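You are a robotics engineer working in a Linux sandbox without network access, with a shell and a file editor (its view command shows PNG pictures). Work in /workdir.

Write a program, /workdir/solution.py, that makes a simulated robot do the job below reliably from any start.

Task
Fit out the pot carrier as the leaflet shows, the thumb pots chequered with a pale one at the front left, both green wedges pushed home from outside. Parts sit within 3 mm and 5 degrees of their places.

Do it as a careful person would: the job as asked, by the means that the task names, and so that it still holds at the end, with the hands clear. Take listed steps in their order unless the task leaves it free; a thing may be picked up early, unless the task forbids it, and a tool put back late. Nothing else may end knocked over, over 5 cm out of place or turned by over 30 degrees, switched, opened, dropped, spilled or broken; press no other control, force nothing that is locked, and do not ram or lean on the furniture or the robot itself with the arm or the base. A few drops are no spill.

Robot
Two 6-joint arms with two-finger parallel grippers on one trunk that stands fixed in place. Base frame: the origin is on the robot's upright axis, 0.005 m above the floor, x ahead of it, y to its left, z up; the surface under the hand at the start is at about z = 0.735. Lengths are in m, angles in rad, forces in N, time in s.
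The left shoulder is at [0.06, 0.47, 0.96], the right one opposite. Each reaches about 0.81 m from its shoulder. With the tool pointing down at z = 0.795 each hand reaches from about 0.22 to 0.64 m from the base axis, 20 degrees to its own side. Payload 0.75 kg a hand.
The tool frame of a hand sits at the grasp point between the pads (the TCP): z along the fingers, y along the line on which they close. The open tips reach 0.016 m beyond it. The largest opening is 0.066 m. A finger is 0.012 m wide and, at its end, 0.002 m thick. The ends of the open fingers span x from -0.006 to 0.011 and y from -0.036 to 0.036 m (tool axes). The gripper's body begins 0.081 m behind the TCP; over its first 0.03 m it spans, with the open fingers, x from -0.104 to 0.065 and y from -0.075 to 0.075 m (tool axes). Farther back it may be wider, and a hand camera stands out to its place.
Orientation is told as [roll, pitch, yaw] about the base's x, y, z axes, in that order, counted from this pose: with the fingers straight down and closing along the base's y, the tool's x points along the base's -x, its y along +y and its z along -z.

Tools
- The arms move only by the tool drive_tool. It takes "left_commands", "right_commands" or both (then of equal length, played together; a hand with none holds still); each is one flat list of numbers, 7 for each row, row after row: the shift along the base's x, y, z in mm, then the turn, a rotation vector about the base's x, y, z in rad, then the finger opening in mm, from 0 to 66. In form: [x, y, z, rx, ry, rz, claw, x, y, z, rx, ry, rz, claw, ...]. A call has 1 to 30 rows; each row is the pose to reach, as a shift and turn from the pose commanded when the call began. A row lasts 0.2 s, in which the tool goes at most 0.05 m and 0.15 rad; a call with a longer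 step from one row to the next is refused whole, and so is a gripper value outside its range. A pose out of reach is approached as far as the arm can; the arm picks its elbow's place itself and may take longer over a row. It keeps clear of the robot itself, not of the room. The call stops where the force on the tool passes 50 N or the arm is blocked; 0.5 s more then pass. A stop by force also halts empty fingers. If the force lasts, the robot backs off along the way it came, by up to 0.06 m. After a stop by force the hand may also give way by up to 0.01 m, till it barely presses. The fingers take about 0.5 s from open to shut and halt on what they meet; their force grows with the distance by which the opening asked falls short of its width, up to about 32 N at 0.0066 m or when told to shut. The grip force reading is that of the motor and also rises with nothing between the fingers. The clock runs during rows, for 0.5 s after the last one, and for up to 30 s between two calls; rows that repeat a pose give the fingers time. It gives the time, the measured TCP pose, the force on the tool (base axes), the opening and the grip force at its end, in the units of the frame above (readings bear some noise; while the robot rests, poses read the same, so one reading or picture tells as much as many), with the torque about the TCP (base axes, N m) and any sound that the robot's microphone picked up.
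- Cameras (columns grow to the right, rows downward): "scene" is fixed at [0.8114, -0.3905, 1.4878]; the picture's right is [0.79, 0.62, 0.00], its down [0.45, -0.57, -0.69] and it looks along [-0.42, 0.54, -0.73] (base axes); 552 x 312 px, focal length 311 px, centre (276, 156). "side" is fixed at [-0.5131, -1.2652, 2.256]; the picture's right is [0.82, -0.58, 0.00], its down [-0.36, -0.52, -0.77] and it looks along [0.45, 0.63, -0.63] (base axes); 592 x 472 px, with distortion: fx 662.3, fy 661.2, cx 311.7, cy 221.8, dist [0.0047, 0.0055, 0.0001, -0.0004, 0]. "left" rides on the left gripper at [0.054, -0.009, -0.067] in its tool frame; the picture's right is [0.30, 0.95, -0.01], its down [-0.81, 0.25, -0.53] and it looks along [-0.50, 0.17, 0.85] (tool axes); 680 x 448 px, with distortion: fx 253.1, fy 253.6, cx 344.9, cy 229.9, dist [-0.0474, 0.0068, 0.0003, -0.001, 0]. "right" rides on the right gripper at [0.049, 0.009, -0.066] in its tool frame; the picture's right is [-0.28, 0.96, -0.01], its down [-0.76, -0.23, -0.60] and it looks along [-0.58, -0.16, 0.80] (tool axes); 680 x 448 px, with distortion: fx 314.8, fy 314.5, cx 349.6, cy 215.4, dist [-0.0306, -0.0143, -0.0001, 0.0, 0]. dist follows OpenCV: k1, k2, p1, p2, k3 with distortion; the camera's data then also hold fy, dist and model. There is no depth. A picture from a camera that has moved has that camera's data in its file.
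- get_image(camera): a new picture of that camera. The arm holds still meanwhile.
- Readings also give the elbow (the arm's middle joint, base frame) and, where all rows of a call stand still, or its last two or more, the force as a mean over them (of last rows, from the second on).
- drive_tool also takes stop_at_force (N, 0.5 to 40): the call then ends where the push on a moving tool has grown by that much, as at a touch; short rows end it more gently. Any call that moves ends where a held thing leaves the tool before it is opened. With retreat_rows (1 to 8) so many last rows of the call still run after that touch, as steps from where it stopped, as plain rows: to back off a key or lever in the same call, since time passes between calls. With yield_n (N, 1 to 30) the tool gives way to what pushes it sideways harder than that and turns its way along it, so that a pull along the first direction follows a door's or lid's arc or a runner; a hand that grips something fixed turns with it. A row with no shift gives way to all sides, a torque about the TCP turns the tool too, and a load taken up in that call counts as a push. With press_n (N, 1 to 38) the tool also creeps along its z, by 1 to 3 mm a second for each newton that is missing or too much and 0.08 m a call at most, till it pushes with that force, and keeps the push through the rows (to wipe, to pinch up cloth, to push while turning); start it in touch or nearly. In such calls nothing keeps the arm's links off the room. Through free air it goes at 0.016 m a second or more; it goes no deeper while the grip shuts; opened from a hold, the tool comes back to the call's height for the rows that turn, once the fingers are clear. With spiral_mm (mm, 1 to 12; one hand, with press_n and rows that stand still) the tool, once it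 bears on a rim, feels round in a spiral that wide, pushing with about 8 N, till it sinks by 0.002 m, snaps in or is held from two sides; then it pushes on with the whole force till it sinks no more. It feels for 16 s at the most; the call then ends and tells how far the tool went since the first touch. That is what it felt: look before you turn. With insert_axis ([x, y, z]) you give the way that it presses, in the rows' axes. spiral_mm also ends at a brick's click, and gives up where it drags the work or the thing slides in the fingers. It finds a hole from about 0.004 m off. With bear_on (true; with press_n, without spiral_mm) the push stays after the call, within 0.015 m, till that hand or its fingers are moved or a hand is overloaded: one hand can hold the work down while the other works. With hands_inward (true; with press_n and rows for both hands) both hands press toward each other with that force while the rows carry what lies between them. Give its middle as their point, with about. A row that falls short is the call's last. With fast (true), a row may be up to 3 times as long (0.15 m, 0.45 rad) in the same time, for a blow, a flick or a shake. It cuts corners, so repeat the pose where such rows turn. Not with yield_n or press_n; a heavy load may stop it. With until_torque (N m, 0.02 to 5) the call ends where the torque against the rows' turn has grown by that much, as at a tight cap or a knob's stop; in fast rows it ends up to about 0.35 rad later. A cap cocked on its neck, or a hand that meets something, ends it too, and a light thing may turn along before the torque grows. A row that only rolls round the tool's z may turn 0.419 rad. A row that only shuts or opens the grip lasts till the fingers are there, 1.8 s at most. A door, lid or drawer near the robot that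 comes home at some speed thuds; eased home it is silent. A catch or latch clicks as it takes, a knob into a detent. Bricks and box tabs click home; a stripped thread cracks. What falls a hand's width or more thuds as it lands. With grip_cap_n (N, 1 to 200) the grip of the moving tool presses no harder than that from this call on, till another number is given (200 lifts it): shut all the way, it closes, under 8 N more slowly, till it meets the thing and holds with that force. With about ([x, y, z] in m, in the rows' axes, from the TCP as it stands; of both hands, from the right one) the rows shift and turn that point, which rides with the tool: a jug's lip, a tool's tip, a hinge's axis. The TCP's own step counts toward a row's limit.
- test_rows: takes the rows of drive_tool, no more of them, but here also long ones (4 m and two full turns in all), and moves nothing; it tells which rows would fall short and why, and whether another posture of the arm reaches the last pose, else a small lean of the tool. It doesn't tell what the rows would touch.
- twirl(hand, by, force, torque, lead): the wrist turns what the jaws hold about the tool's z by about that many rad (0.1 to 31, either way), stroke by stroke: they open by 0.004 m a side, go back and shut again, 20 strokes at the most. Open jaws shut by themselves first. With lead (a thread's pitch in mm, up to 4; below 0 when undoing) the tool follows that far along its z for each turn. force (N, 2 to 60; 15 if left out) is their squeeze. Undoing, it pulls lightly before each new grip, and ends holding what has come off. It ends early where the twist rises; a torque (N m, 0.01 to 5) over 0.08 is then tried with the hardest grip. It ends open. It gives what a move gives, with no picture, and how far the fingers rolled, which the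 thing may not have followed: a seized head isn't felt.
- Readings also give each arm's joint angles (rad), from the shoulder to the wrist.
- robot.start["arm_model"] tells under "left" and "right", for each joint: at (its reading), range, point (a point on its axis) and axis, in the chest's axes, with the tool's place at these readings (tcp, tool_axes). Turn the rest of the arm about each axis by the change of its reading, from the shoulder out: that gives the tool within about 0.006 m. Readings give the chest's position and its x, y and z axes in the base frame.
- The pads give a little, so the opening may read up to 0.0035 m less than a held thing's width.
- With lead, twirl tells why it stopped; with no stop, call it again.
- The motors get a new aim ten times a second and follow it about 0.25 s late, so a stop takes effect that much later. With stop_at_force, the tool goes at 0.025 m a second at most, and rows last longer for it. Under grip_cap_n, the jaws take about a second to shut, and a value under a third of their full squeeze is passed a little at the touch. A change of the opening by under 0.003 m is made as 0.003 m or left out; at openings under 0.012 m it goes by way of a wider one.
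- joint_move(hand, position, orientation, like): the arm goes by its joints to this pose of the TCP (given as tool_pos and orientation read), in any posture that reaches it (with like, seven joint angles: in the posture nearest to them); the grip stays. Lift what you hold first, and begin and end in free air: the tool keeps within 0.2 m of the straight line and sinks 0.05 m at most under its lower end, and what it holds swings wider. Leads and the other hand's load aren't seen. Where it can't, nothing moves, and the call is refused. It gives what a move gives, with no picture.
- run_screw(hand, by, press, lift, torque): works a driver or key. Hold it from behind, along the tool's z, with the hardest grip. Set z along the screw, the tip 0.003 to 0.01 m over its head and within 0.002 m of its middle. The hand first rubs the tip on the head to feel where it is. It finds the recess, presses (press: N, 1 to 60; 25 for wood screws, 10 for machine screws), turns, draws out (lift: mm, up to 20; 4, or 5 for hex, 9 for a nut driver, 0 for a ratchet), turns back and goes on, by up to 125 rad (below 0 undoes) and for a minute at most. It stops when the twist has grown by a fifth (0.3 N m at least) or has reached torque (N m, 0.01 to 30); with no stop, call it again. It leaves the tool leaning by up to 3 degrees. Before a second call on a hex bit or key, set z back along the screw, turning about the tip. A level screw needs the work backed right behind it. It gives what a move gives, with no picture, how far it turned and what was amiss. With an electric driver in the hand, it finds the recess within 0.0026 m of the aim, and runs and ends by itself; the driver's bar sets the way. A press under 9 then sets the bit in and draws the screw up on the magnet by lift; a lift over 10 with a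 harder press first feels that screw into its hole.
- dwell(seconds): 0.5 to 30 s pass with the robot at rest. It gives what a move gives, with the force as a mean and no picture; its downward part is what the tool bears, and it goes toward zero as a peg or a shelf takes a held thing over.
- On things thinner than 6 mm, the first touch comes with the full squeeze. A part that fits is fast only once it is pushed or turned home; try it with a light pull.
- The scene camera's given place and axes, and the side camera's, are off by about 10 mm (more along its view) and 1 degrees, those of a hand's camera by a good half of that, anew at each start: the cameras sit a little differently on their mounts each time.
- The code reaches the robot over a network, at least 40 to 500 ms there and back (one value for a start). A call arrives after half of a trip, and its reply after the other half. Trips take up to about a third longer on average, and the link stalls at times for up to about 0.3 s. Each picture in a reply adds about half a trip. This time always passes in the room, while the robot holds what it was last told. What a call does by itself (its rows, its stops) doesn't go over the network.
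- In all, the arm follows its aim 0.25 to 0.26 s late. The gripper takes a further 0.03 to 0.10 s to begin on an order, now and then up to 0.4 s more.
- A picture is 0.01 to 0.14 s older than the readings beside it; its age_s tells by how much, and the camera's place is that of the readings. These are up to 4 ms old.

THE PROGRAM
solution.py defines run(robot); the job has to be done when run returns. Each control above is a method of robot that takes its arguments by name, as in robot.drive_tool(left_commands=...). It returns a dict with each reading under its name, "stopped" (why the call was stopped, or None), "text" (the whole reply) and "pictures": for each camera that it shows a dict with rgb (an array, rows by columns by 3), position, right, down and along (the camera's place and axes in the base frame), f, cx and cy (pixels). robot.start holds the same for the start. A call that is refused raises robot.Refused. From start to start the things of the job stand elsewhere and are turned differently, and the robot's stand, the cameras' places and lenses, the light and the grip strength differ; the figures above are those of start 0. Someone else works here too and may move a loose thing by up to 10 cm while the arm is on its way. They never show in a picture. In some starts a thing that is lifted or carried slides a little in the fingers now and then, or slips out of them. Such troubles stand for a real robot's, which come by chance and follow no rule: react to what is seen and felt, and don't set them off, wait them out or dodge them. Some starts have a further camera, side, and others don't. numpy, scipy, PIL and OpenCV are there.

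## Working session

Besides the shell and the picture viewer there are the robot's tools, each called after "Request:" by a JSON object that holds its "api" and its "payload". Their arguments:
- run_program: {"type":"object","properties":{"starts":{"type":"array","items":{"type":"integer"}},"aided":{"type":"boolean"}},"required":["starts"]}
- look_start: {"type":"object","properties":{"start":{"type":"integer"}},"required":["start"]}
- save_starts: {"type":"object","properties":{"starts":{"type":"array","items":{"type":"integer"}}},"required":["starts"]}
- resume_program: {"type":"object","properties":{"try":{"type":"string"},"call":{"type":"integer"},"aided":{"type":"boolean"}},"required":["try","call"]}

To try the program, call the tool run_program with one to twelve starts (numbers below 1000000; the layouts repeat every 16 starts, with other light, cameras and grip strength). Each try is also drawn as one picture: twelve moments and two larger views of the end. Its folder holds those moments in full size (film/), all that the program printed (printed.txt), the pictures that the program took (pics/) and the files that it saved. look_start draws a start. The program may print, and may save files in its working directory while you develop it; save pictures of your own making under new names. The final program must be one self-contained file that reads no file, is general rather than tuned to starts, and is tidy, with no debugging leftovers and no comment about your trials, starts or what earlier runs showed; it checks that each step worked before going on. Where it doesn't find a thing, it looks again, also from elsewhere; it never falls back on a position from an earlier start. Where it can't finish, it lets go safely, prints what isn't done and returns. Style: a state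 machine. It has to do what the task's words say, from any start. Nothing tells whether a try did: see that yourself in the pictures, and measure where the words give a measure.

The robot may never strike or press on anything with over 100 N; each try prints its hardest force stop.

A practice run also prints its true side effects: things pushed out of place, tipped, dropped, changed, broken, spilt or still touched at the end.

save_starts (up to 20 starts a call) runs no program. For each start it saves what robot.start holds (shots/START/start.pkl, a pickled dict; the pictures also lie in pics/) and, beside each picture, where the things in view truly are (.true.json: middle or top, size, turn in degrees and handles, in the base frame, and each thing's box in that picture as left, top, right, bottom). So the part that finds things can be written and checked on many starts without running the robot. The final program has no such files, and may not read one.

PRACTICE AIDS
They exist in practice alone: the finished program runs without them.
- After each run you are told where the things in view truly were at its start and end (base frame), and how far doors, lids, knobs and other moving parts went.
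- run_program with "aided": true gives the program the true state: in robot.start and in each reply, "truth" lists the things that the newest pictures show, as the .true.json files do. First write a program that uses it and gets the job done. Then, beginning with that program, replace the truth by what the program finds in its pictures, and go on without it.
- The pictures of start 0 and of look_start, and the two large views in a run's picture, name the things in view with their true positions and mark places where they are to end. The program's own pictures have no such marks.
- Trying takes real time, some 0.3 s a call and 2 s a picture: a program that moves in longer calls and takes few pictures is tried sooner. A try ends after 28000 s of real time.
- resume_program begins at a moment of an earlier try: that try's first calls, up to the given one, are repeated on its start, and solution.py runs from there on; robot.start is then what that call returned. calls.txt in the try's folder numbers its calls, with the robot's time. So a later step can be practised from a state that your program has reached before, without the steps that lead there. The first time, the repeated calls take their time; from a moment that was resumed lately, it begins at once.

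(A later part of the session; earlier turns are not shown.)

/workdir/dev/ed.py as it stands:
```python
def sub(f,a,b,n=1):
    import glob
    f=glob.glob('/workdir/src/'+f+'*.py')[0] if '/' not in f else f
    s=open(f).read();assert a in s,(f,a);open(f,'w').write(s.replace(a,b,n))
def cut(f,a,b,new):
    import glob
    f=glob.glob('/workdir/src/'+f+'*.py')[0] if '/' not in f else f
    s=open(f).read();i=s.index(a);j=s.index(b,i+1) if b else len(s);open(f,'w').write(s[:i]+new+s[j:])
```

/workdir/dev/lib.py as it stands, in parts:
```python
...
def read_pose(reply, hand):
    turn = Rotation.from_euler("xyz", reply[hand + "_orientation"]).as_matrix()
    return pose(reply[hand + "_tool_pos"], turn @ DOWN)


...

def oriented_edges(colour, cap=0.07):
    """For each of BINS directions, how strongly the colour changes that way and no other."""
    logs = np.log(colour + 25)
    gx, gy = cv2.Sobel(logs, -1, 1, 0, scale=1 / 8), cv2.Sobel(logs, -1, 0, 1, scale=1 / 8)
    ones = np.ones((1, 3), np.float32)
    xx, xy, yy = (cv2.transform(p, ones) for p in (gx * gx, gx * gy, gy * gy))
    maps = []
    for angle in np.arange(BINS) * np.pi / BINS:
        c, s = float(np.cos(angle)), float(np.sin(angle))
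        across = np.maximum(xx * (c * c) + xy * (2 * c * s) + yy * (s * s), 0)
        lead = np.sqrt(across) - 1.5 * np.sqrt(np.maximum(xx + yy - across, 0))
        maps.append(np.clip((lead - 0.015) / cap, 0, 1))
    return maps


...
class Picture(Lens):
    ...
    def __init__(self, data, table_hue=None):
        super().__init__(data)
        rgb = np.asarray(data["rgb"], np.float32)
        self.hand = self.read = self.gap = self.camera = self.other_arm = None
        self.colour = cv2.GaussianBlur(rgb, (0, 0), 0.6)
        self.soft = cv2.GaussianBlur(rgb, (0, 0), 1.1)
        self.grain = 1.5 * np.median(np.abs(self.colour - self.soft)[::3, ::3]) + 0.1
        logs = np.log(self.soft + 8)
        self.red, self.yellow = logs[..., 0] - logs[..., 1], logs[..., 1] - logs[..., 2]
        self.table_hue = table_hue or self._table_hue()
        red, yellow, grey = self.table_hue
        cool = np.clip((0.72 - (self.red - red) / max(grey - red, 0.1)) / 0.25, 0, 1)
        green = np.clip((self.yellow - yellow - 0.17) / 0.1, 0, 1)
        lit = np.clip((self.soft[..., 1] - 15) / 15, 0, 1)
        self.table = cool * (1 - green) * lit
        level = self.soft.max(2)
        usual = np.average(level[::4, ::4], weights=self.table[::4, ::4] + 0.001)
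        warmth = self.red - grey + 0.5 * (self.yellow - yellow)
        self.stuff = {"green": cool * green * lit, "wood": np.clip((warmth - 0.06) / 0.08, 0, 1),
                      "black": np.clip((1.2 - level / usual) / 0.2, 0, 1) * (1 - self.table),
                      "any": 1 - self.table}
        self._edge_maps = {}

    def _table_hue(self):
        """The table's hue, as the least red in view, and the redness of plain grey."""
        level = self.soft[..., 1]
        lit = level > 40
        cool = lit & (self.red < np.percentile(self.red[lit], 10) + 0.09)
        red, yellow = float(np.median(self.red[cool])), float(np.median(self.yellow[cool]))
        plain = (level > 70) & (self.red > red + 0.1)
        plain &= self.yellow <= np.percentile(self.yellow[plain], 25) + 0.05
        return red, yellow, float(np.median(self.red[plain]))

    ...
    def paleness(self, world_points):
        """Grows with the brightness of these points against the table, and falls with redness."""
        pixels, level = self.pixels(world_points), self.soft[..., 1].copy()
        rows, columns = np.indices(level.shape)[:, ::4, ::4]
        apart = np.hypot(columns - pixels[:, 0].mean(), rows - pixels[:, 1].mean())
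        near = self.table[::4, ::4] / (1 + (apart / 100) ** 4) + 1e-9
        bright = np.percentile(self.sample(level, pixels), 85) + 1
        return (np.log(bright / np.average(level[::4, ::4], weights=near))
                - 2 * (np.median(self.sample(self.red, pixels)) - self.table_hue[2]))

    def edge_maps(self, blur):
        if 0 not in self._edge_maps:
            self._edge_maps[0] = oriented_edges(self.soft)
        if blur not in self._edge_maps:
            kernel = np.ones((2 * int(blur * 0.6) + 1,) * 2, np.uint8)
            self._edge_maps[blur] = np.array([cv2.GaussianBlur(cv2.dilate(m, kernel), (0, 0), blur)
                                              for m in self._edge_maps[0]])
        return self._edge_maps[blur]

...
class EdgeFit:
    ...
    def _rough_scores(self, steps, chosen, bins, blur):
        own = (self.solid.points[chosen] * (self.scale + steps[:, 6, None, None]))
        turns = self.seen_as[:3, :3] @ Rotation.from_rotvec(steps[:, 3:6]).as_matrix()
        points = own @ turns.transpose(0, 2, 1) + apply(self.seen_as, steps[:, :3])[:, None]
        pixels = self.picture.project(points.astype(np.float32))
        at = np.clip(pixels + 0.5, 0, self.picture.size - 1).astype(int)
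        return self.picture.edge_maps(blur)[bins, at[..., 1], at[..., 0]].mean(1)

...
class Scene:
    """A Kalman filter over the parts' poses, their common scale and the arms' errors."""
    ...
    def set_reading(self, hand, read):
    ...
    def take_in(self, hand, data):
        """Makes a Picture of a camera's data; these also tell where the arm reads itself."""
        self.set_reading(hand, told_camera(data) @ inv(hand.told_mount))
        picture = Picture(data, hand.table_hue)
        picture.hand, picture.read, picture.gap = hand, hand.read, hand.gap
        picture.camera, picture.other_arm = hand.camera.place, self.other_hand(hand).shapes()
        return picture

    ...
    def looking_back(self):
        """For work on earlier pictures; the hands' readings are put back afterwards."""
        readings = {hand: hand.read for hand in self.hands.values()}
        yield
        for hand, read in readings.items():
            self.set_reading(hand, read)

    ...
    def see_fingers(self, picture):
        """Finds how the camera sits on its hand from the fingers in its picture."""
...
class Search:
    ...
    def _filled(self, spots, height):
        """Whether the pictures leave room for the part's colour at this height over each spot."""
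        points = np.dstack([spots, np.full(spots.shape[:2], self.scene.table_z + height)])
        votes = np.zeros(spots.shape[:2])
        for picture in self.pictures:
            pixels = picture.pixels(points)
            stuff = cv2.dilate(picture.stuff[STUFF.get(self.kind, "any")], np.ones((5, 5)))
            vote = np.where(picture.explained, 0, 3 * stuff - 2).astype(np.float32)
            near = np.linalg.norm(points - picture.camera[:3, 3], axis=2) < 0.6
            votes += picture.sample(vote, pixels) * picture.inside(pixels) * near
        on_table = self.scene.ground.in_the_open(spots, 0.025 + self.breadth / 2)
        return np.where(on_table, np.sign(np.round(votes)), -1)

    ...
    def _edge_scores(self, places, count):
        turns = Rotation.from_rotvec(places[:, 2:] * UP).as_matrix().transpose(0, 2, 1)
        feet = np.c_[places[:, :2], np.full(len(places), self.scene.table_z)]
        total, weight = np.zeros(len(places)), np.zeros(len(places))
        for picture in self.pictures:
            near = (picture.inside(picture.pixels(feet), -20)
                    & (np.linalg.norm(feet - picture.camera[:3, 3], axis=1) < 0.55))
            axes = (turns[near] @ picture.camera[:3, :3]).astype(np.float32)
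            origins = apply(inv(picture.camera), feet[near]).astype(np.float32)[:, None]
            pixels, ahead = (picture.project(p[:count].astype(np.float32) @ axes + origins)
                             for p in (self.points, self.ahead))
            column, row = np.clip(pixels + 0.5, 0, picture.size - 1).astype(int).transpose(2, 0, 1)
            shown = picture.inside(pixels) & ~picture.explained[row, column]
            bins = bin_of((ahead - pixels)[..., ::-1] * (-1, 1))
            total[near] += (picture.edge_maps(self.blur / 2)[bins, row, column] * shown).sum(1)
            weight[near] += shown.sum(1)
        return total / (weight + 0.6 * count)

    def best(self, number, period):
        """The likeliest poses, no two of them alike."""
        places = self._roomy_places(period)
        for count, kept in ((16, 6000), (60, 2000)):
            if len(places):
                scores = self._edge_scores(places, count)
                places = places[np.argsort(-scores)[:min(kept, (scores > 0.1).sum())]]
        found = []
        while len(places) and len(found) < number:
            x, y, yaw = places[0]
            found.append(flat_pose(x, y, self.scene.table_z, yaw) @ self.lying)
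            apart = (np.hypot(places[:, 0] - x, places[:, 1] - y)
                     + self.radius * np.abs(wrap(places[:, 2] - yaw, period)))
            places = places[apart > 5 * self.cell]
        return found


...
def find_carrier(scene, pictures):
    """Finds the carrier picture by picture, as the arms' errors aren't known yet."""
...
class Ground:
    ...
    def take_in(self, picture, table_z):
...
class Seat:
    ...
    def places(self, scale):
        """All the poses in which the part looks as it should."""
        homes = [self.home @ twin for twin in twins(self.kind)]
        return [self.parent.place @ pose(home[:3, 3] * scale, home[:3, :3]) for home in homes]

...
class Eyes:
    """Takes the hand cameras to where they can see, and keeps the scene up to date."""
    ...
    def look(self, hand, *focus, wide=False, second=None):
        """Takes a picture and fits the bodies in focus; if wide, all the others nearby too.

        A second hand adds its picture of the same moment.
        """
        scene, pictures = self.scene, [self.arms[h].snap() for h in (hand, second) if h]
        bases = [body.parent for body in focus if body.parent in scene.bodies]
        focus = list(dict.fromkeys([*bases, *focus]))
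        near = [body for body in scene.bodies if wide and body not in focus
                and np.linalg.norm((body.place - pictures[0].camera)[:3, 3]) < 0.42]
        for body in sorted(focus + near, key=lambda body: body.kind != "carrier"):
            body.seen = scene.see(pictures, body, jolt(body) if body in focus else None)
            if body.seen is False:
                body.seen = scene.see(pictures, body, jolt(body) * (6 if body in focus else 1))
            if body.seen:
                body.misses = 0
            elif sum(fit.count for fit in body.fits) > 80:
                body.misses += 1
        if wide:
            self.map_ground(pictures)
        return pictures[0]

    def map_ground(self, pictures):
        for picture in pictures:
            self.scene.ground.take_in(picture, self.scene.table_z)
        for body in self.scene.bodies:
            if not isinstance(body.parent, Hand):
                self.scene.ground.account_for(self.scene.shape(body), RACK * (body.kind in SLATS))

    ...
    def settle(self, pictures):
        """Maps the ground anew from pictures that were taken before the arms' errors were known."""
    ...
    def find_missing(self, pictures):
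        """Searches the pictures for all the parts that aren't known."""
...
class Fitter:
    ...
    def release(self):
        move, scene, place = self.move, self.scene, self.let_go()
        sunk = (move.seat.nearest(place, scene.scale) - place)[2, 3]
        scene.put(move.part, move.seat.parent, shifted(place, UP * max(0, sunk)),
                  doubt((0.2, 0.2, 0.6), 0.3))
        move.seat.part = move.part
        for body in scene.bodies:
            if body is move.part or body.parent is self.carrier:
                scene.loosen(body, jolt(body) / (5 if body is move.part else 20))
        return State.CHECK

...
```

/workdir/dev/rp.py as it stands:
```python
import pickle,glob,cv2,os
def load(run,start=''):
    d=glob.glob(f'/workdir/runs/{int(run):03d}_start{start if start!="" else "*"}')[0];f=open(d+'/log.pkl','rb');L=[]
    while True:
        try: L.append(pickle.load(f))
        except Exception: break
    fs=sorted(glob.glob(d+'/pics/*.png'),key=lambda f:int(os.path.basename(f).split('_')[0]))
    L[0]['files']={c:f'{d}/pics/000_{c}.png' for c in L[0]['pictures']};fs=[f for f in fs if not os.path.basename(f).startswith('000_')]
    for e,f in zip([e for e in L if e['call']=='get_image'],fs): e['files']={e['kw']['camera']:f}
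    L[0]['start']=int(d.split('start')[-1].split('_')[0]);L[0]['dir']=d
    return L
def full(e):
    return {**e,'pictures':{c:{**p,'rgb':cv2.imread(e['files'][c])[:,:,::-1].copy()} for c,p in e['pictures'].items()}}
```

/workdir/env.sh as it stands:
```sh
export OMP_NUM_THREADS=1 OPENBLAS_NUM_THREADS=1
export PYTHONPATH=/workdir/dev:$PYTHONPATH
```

Request:
{"api": "run_program", "payload": {"starts": [33,36,37,38,40,41,42,44,46], "aided": true}}

```text
start 33: the program ran to its end; ended at 1817 s after 1264 calls; force stops 0; side effects: none; picture: runs/013_start33/film.png
truly, at the start (base frame, m): pot carrier middle [0.541, 0.16, 0.811], turned -91.0 degrees; long divider middle [0.547, 0.396, 0.755], turned -5.0 degrees; black sign middle [0.389, 0.477, 0.767], turned -95.0 degrees; short divider middle [0.674, 0.356, 0.751], turned -8.0 degrees; short divider middle [0.759, 0.445, 0.751], turned 170.0 degrees; short divider middle [0.645, 0.495, 0.751], turned -77.0 degrees; pale thumb pot middle [0.542, -0.193, 0.769], turned -88.0 degrees; dark thumb pot middle [0.338, -0.078, 0.769], turned -103.0 degrees; dark thumb pot middle [0.472, -0.163, 0.769], turned -90.0 degrees; pale thumb pot middle [0.476, -0.069, 0.769], turned -109.0 degrees; pale thumb pot middle [0.528, -0.017, 0.769], turned -1.0 degrees; dark thumb pot middle [0.393, 0.001, 0.769], turned 68.0 degrees; dark thumb pot middle [0.591, -0.088, 0.769], turned -96.0 degrees; pale thumb pot middle [0.641, -0.002, 0.769], turned -86.0 degrees; carrier handle middle [0.429, 0.205, 0.742], turned -92.0 degrees; locking wedge middle [0.516, 0.352, 0.741], turned -83.0 degrees
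truly, at the end (base frame, m): pot carrier middle [0.566, 0.154, 0.811], turned -94.0 degrees; long divider middle [0.57, 0.153, 0.759], turned -94.0 degrees; black sign middle [0.504, 0.159, 0.771], turned 86.0 degrees; short divider middle [0.57, 0.153, 0.759], turned -3.0 degrees; short divider middle [0.567, 0.094, 0.759], turned 176.0 degrees; short divider middle [0.574, 0.213, 0.759], turned 176.0 degrees; pale thumb pot middle [0.545, 0.244, 0.777], turned 86.0 degrees; dark thumb pot middle [0.542, 0.186, 0.777], turned -94.0 degrees; dark thumb pot middle [0.598, 0.122, 0.777], turned 85.0 degrees; pale thumb pot middle [0.601, 0.182, 0.777], turned -94.0 degrees; pale thumb pot middle [0.54, 0.125, 0.777], turned 85.0 degrees; dark thumb pot middle [0.606, 0.241, 0.777], turned -95.0 degrees; dark thumb pot middle [0.533, 0.066, 0.777], turned 85.0 degrees; pale thumb pot middle [0.644, 0.002, 0.769], turned -120.0 degrees; carrier handle middle [0.57, 0.154, 0.861], turned -94.0 degrees; locking wedge middle [0.578, 0.281, 0.871], turned -94.0 degrees
carry: there is no place to set the pot down
carry: there is no place to set the pot down
carry: there is no place to set the pot down
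carry: there is no place to set the pot down
carry: there is no place to set the pot down
There is no way left to fit the pale pot 4 at the back.
skip pale pot 4 at the back
feed: the wedge won't go in
feed: the wedge has slid in the fingers
set_down: the wedge has slid in the fingers
carry: there is no place to set the wedge down
carry: there is no place to set the wedge down
carry: there is no place to set the wedge down
feed: the wedge has slid in the fingers
skip right wedge
The pot carrier is fitted out.
calls 1264 wall 2146 robot 1902 cpu 220

start 36: the program ran to its end; ended at 1887 s after 1256 calls; force stops 3, the hardest at 59 N; side effects: none; picture: runs/013_start36/film.png
truly, at the start (base frame, m): pot carrier middle [0.551, 0.155, 0.814], turned -109.0 degrees; long divider middle [0.582, 0.557, 0.754], turned 178.0 degrees; black sign middle [0.372, 0.46, 0.77], turned -94.0 degrees; short divider middle [0.53, 0.319, 0.754], turned -156.0 degrees; short divider middle [0.622, 0.376, 0.756], turned -3.0 degrees; short divider middle [0.429, 0.521, 0.754], turned 129.0 degrees; pale thumb pot middle [0.612, -0.134, 0.772], turned -80.0 degrees; dark thumb pot middle [0.444, -0.182, 0.772], turned -90.0 degrees; dark thumb pot middle [0.521, -0.076, 0.772], turned -106.0 degrees; pale thumb pot middle [0.461, -0.022, 0.772], turned -70.0 degrees; pale thumb pot middle [0.517, -0.155, 0.772], turned -108.0 degrees; dark thumb pot middle [0.369, -0.021, 0.772], turned -93.0 degrees; dark thumb pot middle [0.438, -0.112, 0.772], turned -77.0 degrees; pale thumb pot middle [0.62, -0.016, 0.772], turned -99.0 degrees; carrier handle middle [0.423, 0.201, 0.745], turned -100.0 degrees; locking wedge middle [0.359, 0.216, 0.744],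 turned 68.0 degrees
truly, at the end (base frame, m): pot carrier middle [0.534, 0.147, 0.814], turned -91.0 degrees; long divider middle [0.582, 0.571, 0.743], turned 178.0 degrees; black sign middle [0.472, 0.148, 0.774], turned -91.0 degrees; short divider middle [0.539, 0.147, 0.762], turned 179.0 degrees; short divider middle [0.537, 0.088, 0.762], turned -1.0 degrees; short divider middle [0.54, 0.207, 0.762], turned -1.0 degrees; pale thumb pot middle [0.509, 0.118, 0.78], turned -89.0 degrees; dark thumb pot middle [0.568, 0.116, 0.78], turned 89.0 degrees; dark thumb pot middle [0.507, 0.06, 0.78], turned -90.0 degrees; pale thumb pot middle [0.57, 0.176, 0.78], turned -89.0 degrees; pale thumb pot middle [0.509, 0.237, 0.78], turned 90.0 degrees; dark thumb pot middle [0.57, 0.237, 0.78], turned 89.0 degrees; dark thumb pot middle [0.509, 0.177, 0.78], turned -91.0 degrees; pale thumb pot middle [0.566, 0.056, 0.78], turned -90.0 degrees; carrier handle middle [0.538, 0.148, 0.865], turned -91.0 degrees; locking wedge middle [0.537, 0.019, 0.875], turned 89.0 degrees
grip: the fingers don't get round the long divider
grip: the fingers don't get round the long divider
approach: the long divider is no longer where it was
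skip long divider
feed: the wedge won't go in
The pot carrier is fitted out.
calls 1256 wall 2054 robot 1813 cpu 213

start 37: the program ran to its end; ended at 2178 s after 1492 calls; force stops 0; side effects: none; picture: runs/013_start37/film.png
truly, at the start (base frame, m): pot carrier middle [0.515, 0.149, 0.824], turned -98.0 degrees; long divider middle [0.512, 0.335, 0.765], turned -6.0 degrees; black sign middle [0.355, 0.418, 0.778], turned -96.0 degrees; short divider middle [0.609, 0.156, 0.761], turned -98.0 degrees; short divider middle [0.698, 0.359, 0.761], turned -115.0 degrees; short divider middle [0.546, 0.512, 0.761], turned 166.0 degrees; pale thumb pot middle [0.324, -0.107, 0.78], turned -98.0 degrees; dark thumb pot middle [0.572, -0.104, 0.78], turned -74.0 degrees; dark thumb pot middle [0.388, -0.176, 0.78], turned 62.0 degrees; pale thumb pot middle [0.4, -0.092, 0.78], turned -104.0 degrees; pale thumb pot middle [0.498, -0.059, 0.78], turned -127.0 degrees; dark thumb pot middle [0.504, -0.19, 0.78], turned -83.0 degrees; dark thumb pot middle [0.58, -0.208, 0.78], turned -123.0 degrees; pale thumb pot middle [0.398, -0.268, 0.78], turned -107.0 degrees; carrier handle middle [0.403, 0.132, 0.752], turned -95.0 degrees; locking wedge middle [0.319, 0.183, 0.75], turned -106.0 degrees
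truly, at the end (base frame, m): pot carrier middle [0.518, 0.114, 0.824], turned -88.0 degrees; long divider middle [0.522, 0.114, 0.769], turned -88.0 degrees; black sign middle [0.452, 0.112, 0.782], turned -88.0 degrees; short divider middle [0.524, 0.052, 0.769], turned 1.0 degrees; short divider middle [0.521, 0.176, 0.769], turned -178.0 degrees; short divider middle [0.523, 0.114, 0.769], turned 2.0 degrees; pale thumb pot middle [0.49, 0.206, 0.788], turned 91.0 degrees; dark thumb pot middle [0.572, -0.104, 0.78], turned -74.0 degrees; dark thumb pot middle [0.491, 0.143, 0.788], turned 91.0 degrees; pale thumb pot middle [0.554, 0.146, 0.788], turned -89.0 degrees; pale thumb pot middle [0.558, 0.022, 0.788], turned 92.0 degrees; dark thumb pot middle [0.553, 0.084, 0.788], turned -89.0 degrees; dark thumb pot middle [0.495, 0.02, 0.788], turned -89.0 degrees; pale thumb pot middle [0.493, 0.081, 0.788], turned 91.0 degrees; carrier handle middle [0.522, 0.115, 0.877], turned 91.0 degrees; locking wedge middle [0.526, -0.019, 0.887], turned 91.0 degrees
enter: the short divider won't go in
enter: the arm doesn't hold the short divider steady
set_down: the pot doesn't come down on its place
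carry: the left arm has no free way
carry: the left arm has no free way
carry: the left arm has no free way
carry: the left arm has no free way
carry: the left arm has no free way
carry: the left arm has no free way
skip dark pot 1 at the back
The pot carrier is fitted out.
calls 1492 wall 2526 robot 2267 cpu 250

start 38: the program ran to its end; ended at 2002 s after 1102 calls; force stops 0; side effects: none; picture: runs/013_start38/film.png
truly, at the start (base frame, m): pot carrier middle [0.563, 0.171, 0.82], turned -71.0 degrees; long divider middle [0.517, 0.353, 0.764], turned 0.0 degrees; black sign middle [0.352, 0.421, 0.776], turned -90.0 degrees; short divider middle [0.517, 0.398, 0.764], turned 0.0 degrees; short divider middle [0.517, 0.443, 0.764], turned 0.0 degrees; short divider middle [0.663, 0.475, 0.76], turned 110.0 degrees; pale thumb pot middle [0.508, -0.21, 0.778], turned -94.0 degrees; dark thumb pot middle [0.365, -0.069, 0.778], turned -102.0 degrees; dark thumb pot middle [0.54, -0.054, 0.778], turned -141.0 degrees; pale thumb pot middle [0.367, -0.157, 0.778], turned -85.0 degrees; pale thumb pot middle [0.432, -0.173, 0.778], turned -71.0 degrees; dark thumb pot middle [0.633, -0.025, 0.778], turned 88.0 degrees; dark thumb pot middle [0.623, -0.209, 0.778], turned -76.0 degrees; pale thumb pot middle [0.453, -0.073, 0.778], turned -86.0 degrees; carrier handle middle [0.402, 0.157, 0.751], turned -98.0 degrees; locking wedge middle [0.33, 0.149, 0.749], turned -118.0 degrees
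truly, at the end (base frame, m): pot carrier middle [0.505, 0.201, 0.82], turned -63.0 degrees; long divider middle [0.509, 0.203, 0.767], turned 117.0 degrees; black sign middle [0.449, 0.171, 0.78], turned -63.0 degrees; short divider middle [0.482, 0.255, 0.767], turned -153.0 degrees; short divider middle [0.509, 0.203, 0.767], turned -153.0 degrees; short divider middle [0.536, 0.15, 0.767], turned -153.0 degrees; pale thumb pot middle [0.496, 0.162, 0.786], turned 118.0 degrees; dark thumb pot middle [0.469, 0.216, 0.786], turned -63.0 degrees; dark thumb pot middle [0.524, 0.109, 0.786], turned -62.0 degrees; pale thumb pot middle [0.577, 0.137, 0.786], turned -61.0 degrees; pale thumb pot middle [0.522, 0.242, 0.786], turned -63.0 degrees; dark thumb pot middle [0.633, -0.025, 0.778], turned 88.0 degrees; dark thumb pot middle [0.55, 0.189, 0.786], turned -63.0 degrees; pale thumb pot middle [0.443, 0.27, 0.786], turned 118.0 degrees; carrier handle middle [0.51, 0.203, 0.87], turned 117.0 degrees; locking wedge middle [0.451, 0.317, 0.88], turned -63.0 degrees
set_down: the short divider has slid in the fingers
set_down: the short divider has slid in the fingers
carry: the left arm has no free way
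carry: the left arm has no free way
carry: the left arm has no free way
carry: the left arm has no free way
carry: the left arm has no free way
carry: the left arm has no free way
carry: the left arm has no free way
carry: the left arm has no free way
carry: the left arm has no free way
carry: the left arm has no free way
carry: the left arm has no free way
carry: the left arm has no free way
skip dark pot 1 at the back
The pot carrier is fitted out.
calls 1102 wall 2220 robot 2015 cpu 182

start 40: the program did not end by itself; ended at 46 s after 22 calls; force stops 0; side effects: none; picture: runs/013_start40/film.png
truly, at the start (base frame, m): pot carrier middle [0.469, 0.159, 0.818], turned -103.0 degrees; long divider middle [0.439, 0.376, 0.761], turned -1.0 degrees; black sign middle [0.275, 0.447, 0.773], turned -91.0 degrees; short divider middle [0.297, 0.511, 0.757], turned -79.0 degrees; short divider middle [0.581, 0.536, 0.757], turned 153.0 degrees; short divider middle [0.559, 0.459, 0.757], turned 91.0 degrees; pale thumb pot middle [0.311, -0.073, 0.776], turned 138.0 degrees; dark thumb pot middle [0.627, -0.067, 0.776], turned -65.0 degrees; dark thumb pot middle [0.378, -0.032, 0.776], turned -77.0 degrees; pale thumb pot middle [0.46, -0.138, 0.776], turned 109.0 degrees; pale thumb pot middle [0.461, -0.05, 0.776], turned -115.0 degrees; dark thumb pot middle [0.394, -0.147, 0.776], turned -89.0 degrees; dark thumb pot middle [0.558, -0.171, 0.776], turned 4.0 degrees; pale thumb pot middle [0.274, -0.139, 0.776], turned -104.0 degrees; carrier handle middle [0.364, 0.185, 0.748], turned -104.0 degrees; locking wedge middle [0.303, 0.294, 0.747], turned 153.0 degrees
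truly, at the end (base frame, m): pot carrier middle [0.469, 0.159, 0.818], turned -103.0 degrees; long divider middle [0.439, 0.376, 0.761], turned -1.0 degrees; black sign middle [0.275, 0.447, 0.773], turned -91.0 degrees; short divider middle [0.297, 0.511, 0.757], turned -79.0 degrees; short divider middle [0.581, 0.536, 0.757], turned 153.0 degrees; short divider middle [0.559, 0.459, 0.757], turned 91.0 degrees; pale thumb pot middle [0.311, -0.073, 0.776], turned 138.0 degrees; dark thumb pot middle [0.627, -0.067, 0.776], turned -65.0 degrees; dark thumb pot middle [0.378, -0.032, 0.776], turned -77.0 degrees; pale thumb pot middle [0.46, -0.138, 0.776], turned 109.0 degrees; pale thumb pot middle [0.461, -0.05, 0.776], turned -115.0 degrees; dark thumb pot middle [0.394, -0.147, 0.776], turned -89.0 degrees; dark thumb pot middle [0.558, -0.171, 0.776], turned 4.0 degrees; pale thumb pot middle [0.274, -0.139, 0.776], turned -104.0 degrees; carrier handle middle [0.364, 0.185, 0.748], turned -104.0 degrees; locking wedge middle [0.303, 0.294, 0.747], turned 153.0 degrees

start 41: the program did not end by itself; ended at 48 s after 22 calls; force stops 0; side effects: none; picture: runs/013_start41/film.png
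truly, at the start (base frame, m): pot carrier middle [0.506, 0.103, 0.815], turned -89.0 degrees; long divider middle [0.646, 0.45, 0.756], turned 76.0 degrees; black sign middle [0.346, 0.428, 0.772], turned -95.0 degrees; short divider middle [0.612, 0.252, 0.756], turned -77.0 degrees; short divider middle [0.442, 0.471, 0.756], turned -112.0 degrees; short divider middle [0.524, 0.422, 0.756], turned 94.0 degrees; pale thumb pot middle [0.343, -0.118, 0.774], turned -105.0 degrees; dark thumb pot middle [0.641, -0.016, 0.774], turned -103.0 degrees; dark thumb pot middle [0.414, -0.083, 0.774], turned -118.0 degrees; pale thumb pot middle [0.402, -0.174, 0.774], turned 76.0 degrees; pale thumb pot middle [0.523, -0.07, 0.774], turned 43.0 degrees; dark thumb pot middle [0.51, -0.147, 0.774], turned -85.0 degrees; dark thumb pot middle [0.312, 0.011, 0.774], turned -149.0 degrees; pale thumb pot middle [0.631, -0.136, 0.774], turned -109.0 degrees; carrier handle middle [0.405, 0.149, 0.748], turned 88.0 degrees; locking wedge middle [0.347, 0.279, 0.746], turned 111.0 degrees
truly, at the end (base frame, m): pot carrier middle [0.522, 0.129, 0.815], turned -89.0 degrees; long divider middle [0.646, 0.45, 0.756], turned 76.0 degrees; black sign middle [0.346, 0.428, 0.772], turned -95.0 degrees; short divider middle [0.612, 0.252, 0.756], turned -77.0 degrees; short divider middle [0.442, 0.471, 0.756], turned -112.0 degrees; short divider middle [0.524, 0.422, 0.756], turned 94.0 degrees; pale thumb pot middle [0.343, -0.118, 0.774], turned -105.0 degrees; dark thumb pot middle [0.641, -0.016, 0.774], turned -103.0 degrees; dark thumb pot middle [0.414, -0.083, 0.774], turned -118.0 degrees; pale thumb pot middle [0.402, -0.174, 0.774], turned 76.0 degrees; pale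 thumb pot middle [0.523, -0.07, 0.774], turned 43.0 degrees; dark thumb pot middle [0.51, -0.147, 0.774], turned -85.0 degrees; dark thumb pot middle [0.312, 0.011, 0.774], turned -149.0 degrees; pale thumb pot middle [0.631, -0.136, 0.774], turned -109.0 degrees; carrier handle middle [0.405, 0.149, 0.748], turned 88.0 degrees; locking wedge middle [0.347, 0.279, 0.746], turned 111.0 degrees

start 42: the program did not end by itself; ended at 59 s after 22 calls; force stops 0; side effects: none; picture: runs/013_start42/film.png
truly, at the start (base frame, m): pot carrier middle [0.489, 0.146, 0.826], turned -85.0 degrees; long divider middle [0.425, 0.364, 0.768], turned 2.0 degrees; black sign middle [0.258, 0.428, 0.78], turned -88.0 degrees; short divider middle [0.429, 0.487, 0.764], turned -81.0 degrees; short divider middle [0.29, 0.561, 0.764], turned 34.0 degrees; short divider middle [0.539, 0.303, 0.764], turned 175.0 degrees; pale thumb pot middle [0.446, -0.215, 0.783], turned -73.0 degrees; dark thumb pot middle [0.319, -0.152, 0.783], turned -69.0 degrees; dark thumb pot middle [0.524, -0.035, 0.783], turned 6.0 degrees; pale thumb pot middle [0.345, -0.087, 0.783], turned -131.0 degrees; pale thumb pot middle [0.445, -0.073, 0.783], turned -69.0 degrees; dark thumb pot middle [0.274, -0.075, 0.783], turned -99.0 degrees; dark thumb pot middle [0.407, -0.137, 0.783], turned -125.0 degrees; pale thumb pot middle [0.634, -0.118, 0.783], turned -45.0 degrees; carrier handle middle [0.323, 0.157, 0.755], turned -86.0 degrees; locking wedge middle [0.264, 0.176, 0.753], turned -121.0 degrees
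truly, at the end (base frame, m): pot carrier middle [0.489, 0.146, 0.826], turned -85.0 degrees; long divider middle [0.425, 0.364, 0.768], turned 2.0 degrees; black sign middle [0.258, 0.428, 0.78], turned -88.0 degrees; short divider middle [0.429, 0.487, 0.764], turned -81.0 degrees; short divider middle [0.29, 0.561, 0.764], turned 34.0 degrees; short divider middle [0.539, 0.303, 0.764], turned 175.0 degrees; pale thumb pot middle [0.446, -0.215, 0.783], turned -73.0 degrees; dark thumb pot middle [0.319, -0.152, 0.783], turned -69.0 degrees; dark thumb pot middle [0.524, -0.035, 0.783], turned 6.0 degrees; pale thumb pot middle [0.345, -0.087, 0.783], turned -131.0 degrees; pale thumb pot middle [0.445, -0.073, 0.783], turned -69.0 degrees; dark thumb pot middle [0.274, -0.075, 0.783], turned -99.0 degrees; dark thumb pot middle [0.407, -0.137, 0.783], turned -125.0 degrees; pale thumb pot middle [0.634, -0.118, 0.783], turned -45.0 degrees; carrier handle middle [0.323, 0.157, 0.755], turned -86.0 degrees; locking wedge middle [0.264, 0.176, 0.753], turned -121.0 degrees

start 44: the program ran to its end; ended at 1264 s after 740 calls; force stops 0; side effects: none; picture: runs/013_start44/film.png
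truly, at the start (base frame, m): pot carrier middle [0.451, 0.201, 0.827], turned -80.0 degrees; long divider middle [0.429, 0.41, 0.768], turned -2.0 degrees; black sign middle [0.266, 0.482, 0.781], turned -92.0 degrees; short divider middle [0.548, 0.467, 0.764], turned 138.0 degrees; short divider middle [0.32, 0.605, 0.764], turned 155.0 degrees; short divider middle [0.433, 0.545, 0.768], turned -2.0 degrees; pale thumb pot middle [0.439, -0.147, 0.784], turned -76.0 degrees; dark thumb pot middle [0.303, -0.026, 0.784], turned -147.0 degrees; dark thumb pot middle [0.448, 0.007, 0.784], turned -108.0 degrees; pale thumb pot middle [0.369, -0.02, 0.784], turned -81.0 degrees; pale thumb pot middle [0.376, -0.117, 0.784], turned 66.0 degrees; dark thumb pot middle [0.535, -0.048, 0.784], turned -103.0 degrees; dark thumb pot middle [0.664, -0.114, 0.784], turned -105.0 degrees; pale thumb pot middle [0.282, -0.139, 0.784], turned -161.0 degrees; carrier handle middle [0.325, 0.219, 0.755], turned -93.0 degrees; locking wedge middle [0.251, 0.282, 0.754], turned 68.0 degrees
truly, at the end (base frame, m): pot carrier middle [0.449, 0.199, 0.827], turned -80.0 degrees; long divider middle [0.454, 0.2, 0.772], turned -80.0 degrees; black sign middle [0.385, 0.188, 0.785], turned 100.0 degrees; short divider middle [0.454, 0.2, 0.772], turned -170.0 degrees; short divider middle [0.465, 0.139, 0.772], turned 10.0 degrees; short divider middle [0.443, 0.261, 0.772], turned 10.0 degrees; pale thumb pot middle [0.5, 0.114, 0.791], turned -80.0 degrees; dark thumb pot middle [0.469, 0.298, 0.791], turned 100.0 degrees; dark thumb pot middle [0.418, 0.224, 0.791], turned -81.0 degrees; pale thumb pot middle [0.407, 0.286, 0.791], turned 99.0 degrees; pale thumb pot middle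 [0.428, 0.164, 0.791], turned 100.0 degrees; dark thumb pot middle [0.489, 0.174, 0.791], turned -81.0 degrees; dark thumb pot middle [0.439, 0.104, 0.791], turned -80.0 degrees; pale thumb pot middle [0.478, 0.235, 0.791], turned 100.0 degrees; carrier handle middle [0.453, 0.199, 0.88], turned -80.0 degrees; locking wedge middle [0.476, 0.069, 0.89], turned 100.0 degrees
grip: the pot has moved
The pot carrier is fitted out.
calls 740 wall 1404 robot 1244 cpu 135

start 46: the program did not end by itself; ended at 61 s after 22 calls; force stops 0; side effects: none; picture: runs/013_start46/film.png
truly, at the start (base frame, m): pot carrier middle [0.506, 0.183, 0.82], turned -80.0 degrees; long divider middle [0.435, 0.436, 0.762], turned 4.0 degrees; black sign middle [0.267, 0.493, 0.774], turned -86.0 degrees; short divider middle [0.575, 0.439, 0.758], turned 88.0 degrees; short divider middle [0.574, 0.571, 0.758], turned 64.0 degrees; short divider middle [0.374, 0.597, 0.758], turned -126.0 degrees; pale thumb pot middle [0.424, 0.03, 0.777], turned -60.0 degrees; dark thumb pot middle [0.302, 0.068, 0.777], turned 114.0 degrees; dark thumb pot middle [0.647, -0.01, 0.777], turned -95.0 degrees; pale thumb pot middle [0.572, -0.137, 0.777], turned -93.0 degrees; pale thumb pot middle [0.425, -0.076, 0.777], turned -73.0 degrees; dark thumb pot middle [0.491, -0.061, 0.777], turned -109.0 degrees; dark thumb pot middle [0.314, -0.116, 0.777], turned -78.0 degrees; pale thumb pot middle [0.501, 0.0, 0.777], turned -102.0 degrees; carrier handle middle [0.359, 0.226, 0.749], turned -86.0 degrees; locking wedge middle [0.293, 0.253, 0.748], turned -154.0 degrees
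truly, at the end (base frame, m): pot carrier middle [0.506, 0.183, 0.82], turned -80.0 degrees; long divider middle [0.435, 0.436, 0.762], turned 4.0 degrees; black sign middle [0.267, 0.493, 0.774], turned -86.0 degrees; short divider middle [0.575, 0.439, 0.758], turned 88.0 degrees; short divider middle [0.574, 0.571, 0.758], turned 64.0 degrees; short divider middle [0.374, 0.597, 0.758], turned -126.0 degrees; pale thumb pot middle [0.424, 0.03, 0.777], turned -60.0 degrees; dark thumb pot middle [0.302, 0.068, 0.777], turned 114.0 degrees; dark thumb pot middle [0.647, -0.01, 0.777], turned -95.0 degrees; pale thumb pot middle [0.572, -0.137, 0.777], turned -93.0 degrees; pale thumb pot middle [0.425, -0.076, 0.777], turned -73.0 degrees; dark thumb pot middle [0.491, -0.061, 0.777], turned -109.0 degrees; dark thumb pot middle [0.314, -0.116, 0.777], turned -78.0 degrees; pale thumb pot middle [0.501, 0.0, 0.777], turned -102.0 degrees; carrier handle middle [0.359, 0.226, 0.749], turned -86.0 degrees; locking wedge middle [0.293, 0.253, 0.748], turned -154.0 degrees
```

```bash
cd /workdir && ls -la runs/013_start40 runs/013_start46; cat runs/013_start40/printed.txt runs/013_start41/printed.txt; tail -2 runs/013_start40/trace.txt runs/013_start40/calls.txt; free -m; cat /sys/fs/cgroup/memory.max /sys/fs/cgroup/memory.events /sys/fs/cgroup/memory.peak 2>/dev/null; dmesg 2>/dev/null | tail -5; nproc; df -h /workdir | tail -1
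```

```text
runs/013_start40:
total 1380
drwxr-xr-x  4 agent agent    4096 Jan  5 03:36 .
drwxr-xr-x 43 agent agent    4096 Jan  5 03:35 ..
-rw-r--r--  1 agent agent     440 Jan  1  1970 calls.txt
drwxr-xr-x  2 agent agent    4096 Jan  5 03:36 film
-rw-r--r--  1 agent agent 1152322 Jan  1  1970 film.png
-rw-r--r--  1 agent agent   93354 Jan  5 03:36 log.pkl
drwxr-xr-x  2 agent agent    4096 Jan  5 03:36 pics
-rw-r--r--  1 agent agent       0 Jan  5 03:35 printed.txt
-rw-r--r--  1 agent agent    7440 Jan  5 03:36 snaps.pkl
-rw-r--r--  1 agent agent  126706 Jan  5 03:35 solution.py
-rw-r--r--  1 agent agent     141 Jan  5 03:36 trace.txt

runs/013_start46:
total 1628
drwxr-xr-x  4 agent agent    4096 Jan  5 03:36 .
drwxr-xr-x 43 agent agent    4096 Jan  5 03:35 ..
-rw-r--r--  1 agent agent     440 Jan  1  1970 calls.txt
drwxr-xr-x  2 agent agent    4096 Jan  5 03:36 film
-rw-r--r--  1 agent agent 1407178 Jan  1  1970 film.png
-rw-r--r--  1 agent agent   96761 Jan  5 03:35 log.pkl
drwxr-xr-x  2 agent agent    4096 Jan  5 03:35 pics
-rw-r--r--  1 agent agent       0 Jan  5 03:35 printed.txt
-rw-r--r--  1 agent agent    7440 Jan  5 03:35 snaps.pkl
-rw-r--r--  1 agent agent  126706 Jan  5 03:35 solution.py
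-rw-r--r--  1 agent agent     141 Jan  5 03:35 trace.txt
               total        used        free      shared  buff/cache   available
Mem:            3983         362        3513          13         341        3621
Swap:              0           0           0
2
/dev/vda        252G  7.5G   74G  10% /
tail: option used in invalid context -- 2
```

```bash
cd /workdir && grep -n "\.soft\|\.yellow\|\.stuff\|\.red\b\|edge_maps\|\.table\b" src/[d-i]*.py | grep -v "scene.table\|self.table" ; cat dev/t_find.py; cat src/e_space.py
```

```text
src/e_search.py:61:            stuff = cv2.dilate(picture.stuff[STUFF.get(self.kind, "any")], np.ones((5, 5)))
src/e_search.py:99:            total[near] += (picture.edge_maps(self.blur / 2)[bins, row, column] * shown).sum(1)
src/e_space.py:19:        bare = cv2.erode(picture.table, np.ones((3, 3)))
from t_car import *
def report(sc,s,verbose=True):
    TL,scale=truth(s);C=[t for t in TL if t[0]=='carrier'][0][1];X=C@inv(sc.of_kind('carrier')[0].place);used=set()
    print('scale %.3f/%.3f'%(sc.scale,scale),end=' ')
    for k,T,name in TL:
        b=min(sc.of_kind(k),key=lambda b:np.linalg.norm((X@b.place-T)[:3,3]),default=None)
        d=np.linalg.norm((X@b.place-T)[:2,3])*1000 if b else 999;a=wrap(yaw_of(X@b.place)-yaw_of(T),2*np.pi if k in('carrier','wedge') else np.pi)/DEG if b else 0
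        if d<12: used.add(b)
        if d>8 or abs(a)>3: print('BAD',name,T[:2,3].round(2),'%.0f %.0f'%(d,a),end='; ')
        elif k=='pot' and verbose: print('%s%.2f/%.0f'%(name[0],np.median(b.shades or [9]),b.keyhole_vote),end=' ')
    for b in sc.bodies:
        if b not in used and not (b.kind=='wedge' and len([u for u in used if u.kind=='wedge'])): print("EXTRA",b.kind,b.place[:3,3].round(2),'%.0f'%(yaw_of(b.place)/DEG),b.sightings,end='; ')
    print()
if __name__=='__main__':
  for run,s in SETS:
    if s in (4,9,12) or (sys.argv[1:] and str(s) not in sys.argv[1:]): continue
    sc,P=pictures(run,s);t=time.time()
    find_carrier(sc,P);print('#',s,[h.calibrations for h in sc.hands.values()],end=' ')
    for k,n in COUNTS.items():
        for b in find_parts(sc,P,k.replace('sign','sign in stand'),n,[(np.eye(3),PERIODS.get(k,np.pi))]): b.kind=k
    print('%.0fs'%(time.time()-t),end=' ');report(sc,s,0)


# ---------------------------------------------------------------- free space and viewpoints

class Ground:
    """How high something may stand on each spot, judging by where bare table was seen."""

    CELL, CORNER = 0.01, np.array([0.0, -0.6])
    LEVELS = (0.23, 0.17, 0.12, 0.08, 0.05, 0.025, 0.0)

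    def __init__(self, own_width):
        self.wall = np.array([0, 1, 0, -own_width])
        self.spots = np.stack(np.mgrid[:100, :150], -1) * self.CELL + self.CORNER
        own_room = (self.spots[..., 0] < 0.27) & (np.abs(self.spots[..., 1]) < own_width)
        self.height = np.where(own_room, 0.06, 0.26)
        self.seen_past = np.zeros(own_room.shape, bool)

    def take_in(self, picture, table_z):
        bare = cv2.erode(picture.table, np.ones((3, 3)))
        for level in self.LEVELS:
            points = np.dstack([self.spots, np.full(self.height.shape, table_z + level)])
            pixels = picture.pixels(points)
            near = np.linalg.norm(points - picture.camera[:3, 3], axis=2) < 0.7
            free = near & picture.inside(pixels) & (picture.sample(bare, pixels) > 0.7)
            self.height[free] = np.minimum(self.height[free], level)
            self.seen_past |= free & (level < 0.1)

    def cells(self, points):
        cells = np.round((points[..., :2] - self.CORNER) / self.CELL).astype(int)
        cells = np.clip(cells, 0, np.array(self.height.shape) - 1)
        return cells[..., 0], cells[..., 1]

    def table_top(self):
        """The cells within the outline of all the bare table that was seen."""
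        bare = cv2.morphologyEx(np.uint8(self.height == 0), cv2.MORPH_OPEN, np.ones((3, 3)))
        return cv2.fillConvexPoly(bare, cv2.convexHull(cv2.findNonZero(bare)), 1) > 0

    def in_the_open(self, spots, margin):
        """Whether each spot is on the table, with bare table showing close by."""
        near = ndimage.distance_transform_edt(~self.seen_past) * self.CELL <= margin
        return (near & ndimage.binary_dilation(self.table_top()))[self.cells(spots)]

    def find_wall(self):
        """Takes the table's left edge for the foot of a wall."""
        top = self.table_top()
        ends = [row[inside][-1] for row, inside in zip(self.spots, top) if inside.sum() > 30]
        ends = np.float32([end for end in ends if 0.25 < end[0] < 0.65])
        dx, dy, x, y = cv2.fitLine(ends, cv2.DIST_L1, 0, 0.001, 0.001).ravel()
        normal = np.array([-dy, dx, 0]) * np.sign(dx)
        if normal[1] > 0.97:
            self.wall = np.r_[normal, -normal @ (x, y, 0) - self.CELL / 2]

    def under(self, shape):
        cells = np.int32(np.c_[self.cells(shape.corners())][:, ::-1])
        mask = np.zeros(self.height.shape, np.uint8)
        return cv2.fillConvexPoly(mask, cv2.convexHull(cells), 1) > 0

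    def room(self, shapes):
        """How far each cell is from these shapes and from anything else that isn't bare table."""
        free = self.table_top() & (self.height == 0)
        for shape in shapes:
            free &= ~self.under(shape)
        return ndimage.distance_transform_edt(free) * self.CELL

    def account_for(self, shape, level):
        """Where a known thing stands, nothing unseen is higher than this level."""
        under = ndimage.binary_dilation(self.under(shape), iterations=2)
        self.height[under] = np.minimum(self.height[under], level)
        self.seen_past |= under

    def risk(self, shape, table_z):
        """The share of a shape that lies where something unseen may stand."""
        points = shape.outline()
        return np.mean(points[:, 2] - table_z < self.height[self.cells(points)])


def room_for(scene, shapes, others, most):
    """How far these shapes stay from the others, the table, the wall and the robot's trunk."""
    corners, wall = np.concatenate([shape.corners() for shape in shapes]), scene.ground.wall
    most = min(most, corners[:, 2].min() - scene.table_z, -(corners @ wall[:3]).max() - wall[3])
    return clearance(shapes, others + [scene.trunk], most)


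def cheapest(options, further_cost):
    """The best of (cost, option) pairs, where the rest of the cost is slow to work out."""
    best, least = None, np.inf
    for cost, option in sorted(options, key=lambda pair: pair[0]):
        if cost >= least:
            break
        cost += further_cost(option)
        if cost < least:
            best, least = option, cost
    return least, best


SIGHT_LINE = 20 * DEG


def viewpoint(scene, arm, points, distance, slant, but=(), keep_off=(), unlike=(), floor=0.0,
              facing=None):
    """A tool pose from which the hand's camera sees the points, from a new side if it can."""
    hand, middle, mount = arm.hand, points.mean(0), arm.hand.camera.local
    bearing = np.arctan2(*(middle - hand.chain.shoulder)[1::-1])
    options = []
    for turn, tip, roll, far in itertools.product(np.arange(-100, 101, 20), np.arange(0, 71, 14),
                                                  (-25, 0, 25), (1, 1.3, 1.7)):
        rot = (rot_z(bearing + turn * DEG) @ rot_x(roll * DEG)
               @ rot_y(SIGHT_LINE - tip * DEG) @ DOWN)
        sight = rot @ rot_y(-SIGHT_LINE)[:, 2]
        tool = pose(middle - sight * distance * far - rot @ mount[:3, 3], rot)
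        cost = hand.chain.strain(tool)
        if cost < np.inf and tool[2, 3] > scene.table_z + floor:
            cost += ((np.arccos(-sight[2]) / DEG - slant) / 25) ** 2 + abs(roll) / 80
            cost += 4 * (far - 1) + 0.2 * np.linalg.norm(hand.chain.joints(tool) - hand.q)
            cost += sum(2.5 * np.exp(-(np.linalg.norm(sight - unit(middle - eye)) / 0.45) ** 2)
                        for eye in unlike)
            if facing is not None:
                cost += (max(0, 0.6 - abs(sight @ facing)) / 0.2) ** 2
            options.append((cost, tool))
    things, screens = scene.shapes([scene.held_by(hand)]), scene.shapes(but)
    other = scene.other_hand(hand).shapes() + list(keep_off)

    def further_cost(tool):
        shapes, camera = arm.shapes(tool), tool @ mount
        if room_for(scene, shapes, things, 0.03) < 0.03 or clearance(shapes, other, 0.045) < 0.045:
            return np.inf
        hidden = ~hand.lens.inside(hand.lens.project(apply(inv(camera), points)), 12)
        for shape in shapes[:2] + shapes[4:] + screens + (list(keep_off) or other)[:4]:
            hidden |= shape.hides(camera[:3, 3], points)
        return 10 * hidden.mean() + 30 * scene.ground.risk(shapes[2], scene.table_z)

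    return cheapest(options, further_cost)[1]
```

```bash
cd /workdir && . env.sh && cat > dev/replay.py <<'E'
# replay the survey of a recorded try:  survey(run,start) -> (scene, eyes, pictures)
from tr import *
import rp,resource
def survey(run,st,upto=22):
    L=rp.load(run,st);start=rp.full(L[0]);sc=Scene(start);eyes=Eyes(sc,{});P=[]
    with sc.looking_back():
        for name,hand in sc.hands.items():
            p=sc.take_in(hand,start['pictures'][name]);sc.see_fingers(p);hand.table_hue=p.table_hue;P.append(p)
    for e in L[1:upto+1]:
        if e['call']=='drive_tool':
            for n,h in sc.hands.items(): sc.set_reading(h,read_pose(e,n))
        else: c=e['kw']['camera'];P.append(sc.take_in(sc.hands[c],rp.full(e)['pictures'][c]))
    eyes.map_ground(P)
    with sc.looking_back(): find_carrier(sc,P)
    eyes.settle(P);eyes.find_missing(P)
    return sc,eyes,P,L
if __name__=='__main__':
    t=time.time();sc,eyes,P,L=survey(*sys.argv[1:3]);print(len(sc.bodies),'%.0fs'%(time.time()-t),resource.getrusage(0).ru_maxrss//1024,'MB')
E
python3 dev/replay.py 13 40
python3 - <<'E'
from ed import *
sub('c_','''        maps.append(np.clip((lead - 0.015) / cap, 0, 1))''','''        maps.append(as_bytes((lead - 0.015) / cap))''')
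sub('c_','''def oriented_edges(''','''def as_bytes(shares):
    return np.uint8(np.clip(shares, 0, 1) * 255)


def oriented_edges(''')
cut('c_','''        self.soft = cv2.GaussianBlur''','''    def _table_hue''','''        soft = cv2.GaussianBlur(rgb, (0, 0), 1.1)
        self.grain = 1.5 * np.median(np.abs(self.colour - soft)[::3, ::3]) + 0.1
        logs, self.level = np.log(soft + 8), soft[..., 1].copy()
        self.red, yellowness = logs[..., 0] - logs[..., 1], logs[..., 1] - logs[..., 2]
        self.table_hue = table_hue or self._table_hue(yellowness)
        red, yellow, grey = self.table_hue
        cool = np.clip((0.72 - (self.red - red) / max(grey - red, 0.1)) / 0.25, 0, 1)
        green = np.clip((yellowness - yellow - 0.17) / 0.1, 0, 1)
        lit = np.clip((self.level - 15) / 15, 0, 1)
        self.table = cool * (1 - green) * lit
        level = soft.max(2)
        usual = np.average(level[::4, ::4], weights=self.table[::4, ::4] + 0.001)
        warmth = self.red - grey + 0.5 * (yellowness - yellow)
        self.stuff = {"green": as_bytes(cool * green * lit), "wood": as_bytes((warmth - 0.06) / 0.08),
                      "black": as_bytes(np.clip((1.2 - level / usual) / 0.2, 0, 1) * (1 - self.table)),
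                      "any": as_bytes(1 - self.table)}
        self._edge_maps = {}

''')
sub('c_','def _table_hue(self):','def _table_hue(self, yellowness):')
cut('c_','''        level = self.soft[..., 1]
        lit''','''        return red, yellow, float''','''        lit = self.level > 40
        cool = lit & (self.red < np.percentile(self.red[lit], 10) + 0.09)
        red, yellow = float(np.median(self.red[cool])), float(np.median(yellowness[cool]))
        plain = (self.level > 70) & (self.red > red + 0.1)
        plain &= yellowness <= np.percentile(yellowness[plain], 25) + 0.05
''')
sub('c_','self.soft[..., 1].copy()\n        rows','self.level\n        rows')
sub('c_','oriented_edges(self.soft)','oriented_edges(cv2.GaussianBlur(self.colour, (0, 0), 0.92))')
sub('c_','at[..., 0]].mean(1)','at[..., 0]].mean(1) / 255')
sub('e_se','3 * stuff - 2)','stuff / 85 - 2)')
sub('e_se','return total / (weight + 0.6 * count)','return total / 255 / (weight + 0.6 * count)')
sub('e_se','''                scores = self._edge_scores(places, count)
''','''                scores = np.concatenate([self._edge_scores(places[k:k + 5000], count)
                                         for k in range(0, len(places), 5000)])
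''')
sub('h_','''        for body in sorted(focus + near''','''        for body in scene.bodies:
            body.fits = []
        for body in sorted(focus + near''')
E
python3 dev/build.py; python3 dev/replay.py 13 40; head -30 src/a_geom.py
```

```text
18 20s 910 MB
18 20s 388 MB
"""Fits out the pot carrier: dividers, sign, thumb pots, handle and wedges.

Every part has a solid model. The hand cameras fit the edges of these models to
their pictures, which tells where the parts are and where the hands truly are.
A state machine takes the leaflet's steps in order and checks each by sight.
Lengths are in m, except in the drawings of the parts, which are in mm.
"""
import contextlib
import copy
import enum
import functools
import itertools

import cv2
import numpy as np
from scipy import ndimage
from scipy.optimize import least_squares
from scipy.spatial import ConvexHull
from scipy.spatial.transform import Rotation

MM = 0.001
DEG = np.pi / 180
HANDS = ("left", "right")
UP = np.array([0.0, 0.0, 1.0])


# ---------------------------------------------------------------- geometry

def rot_x(a):
    c, s = np.cos(a), np.sin(a)
```

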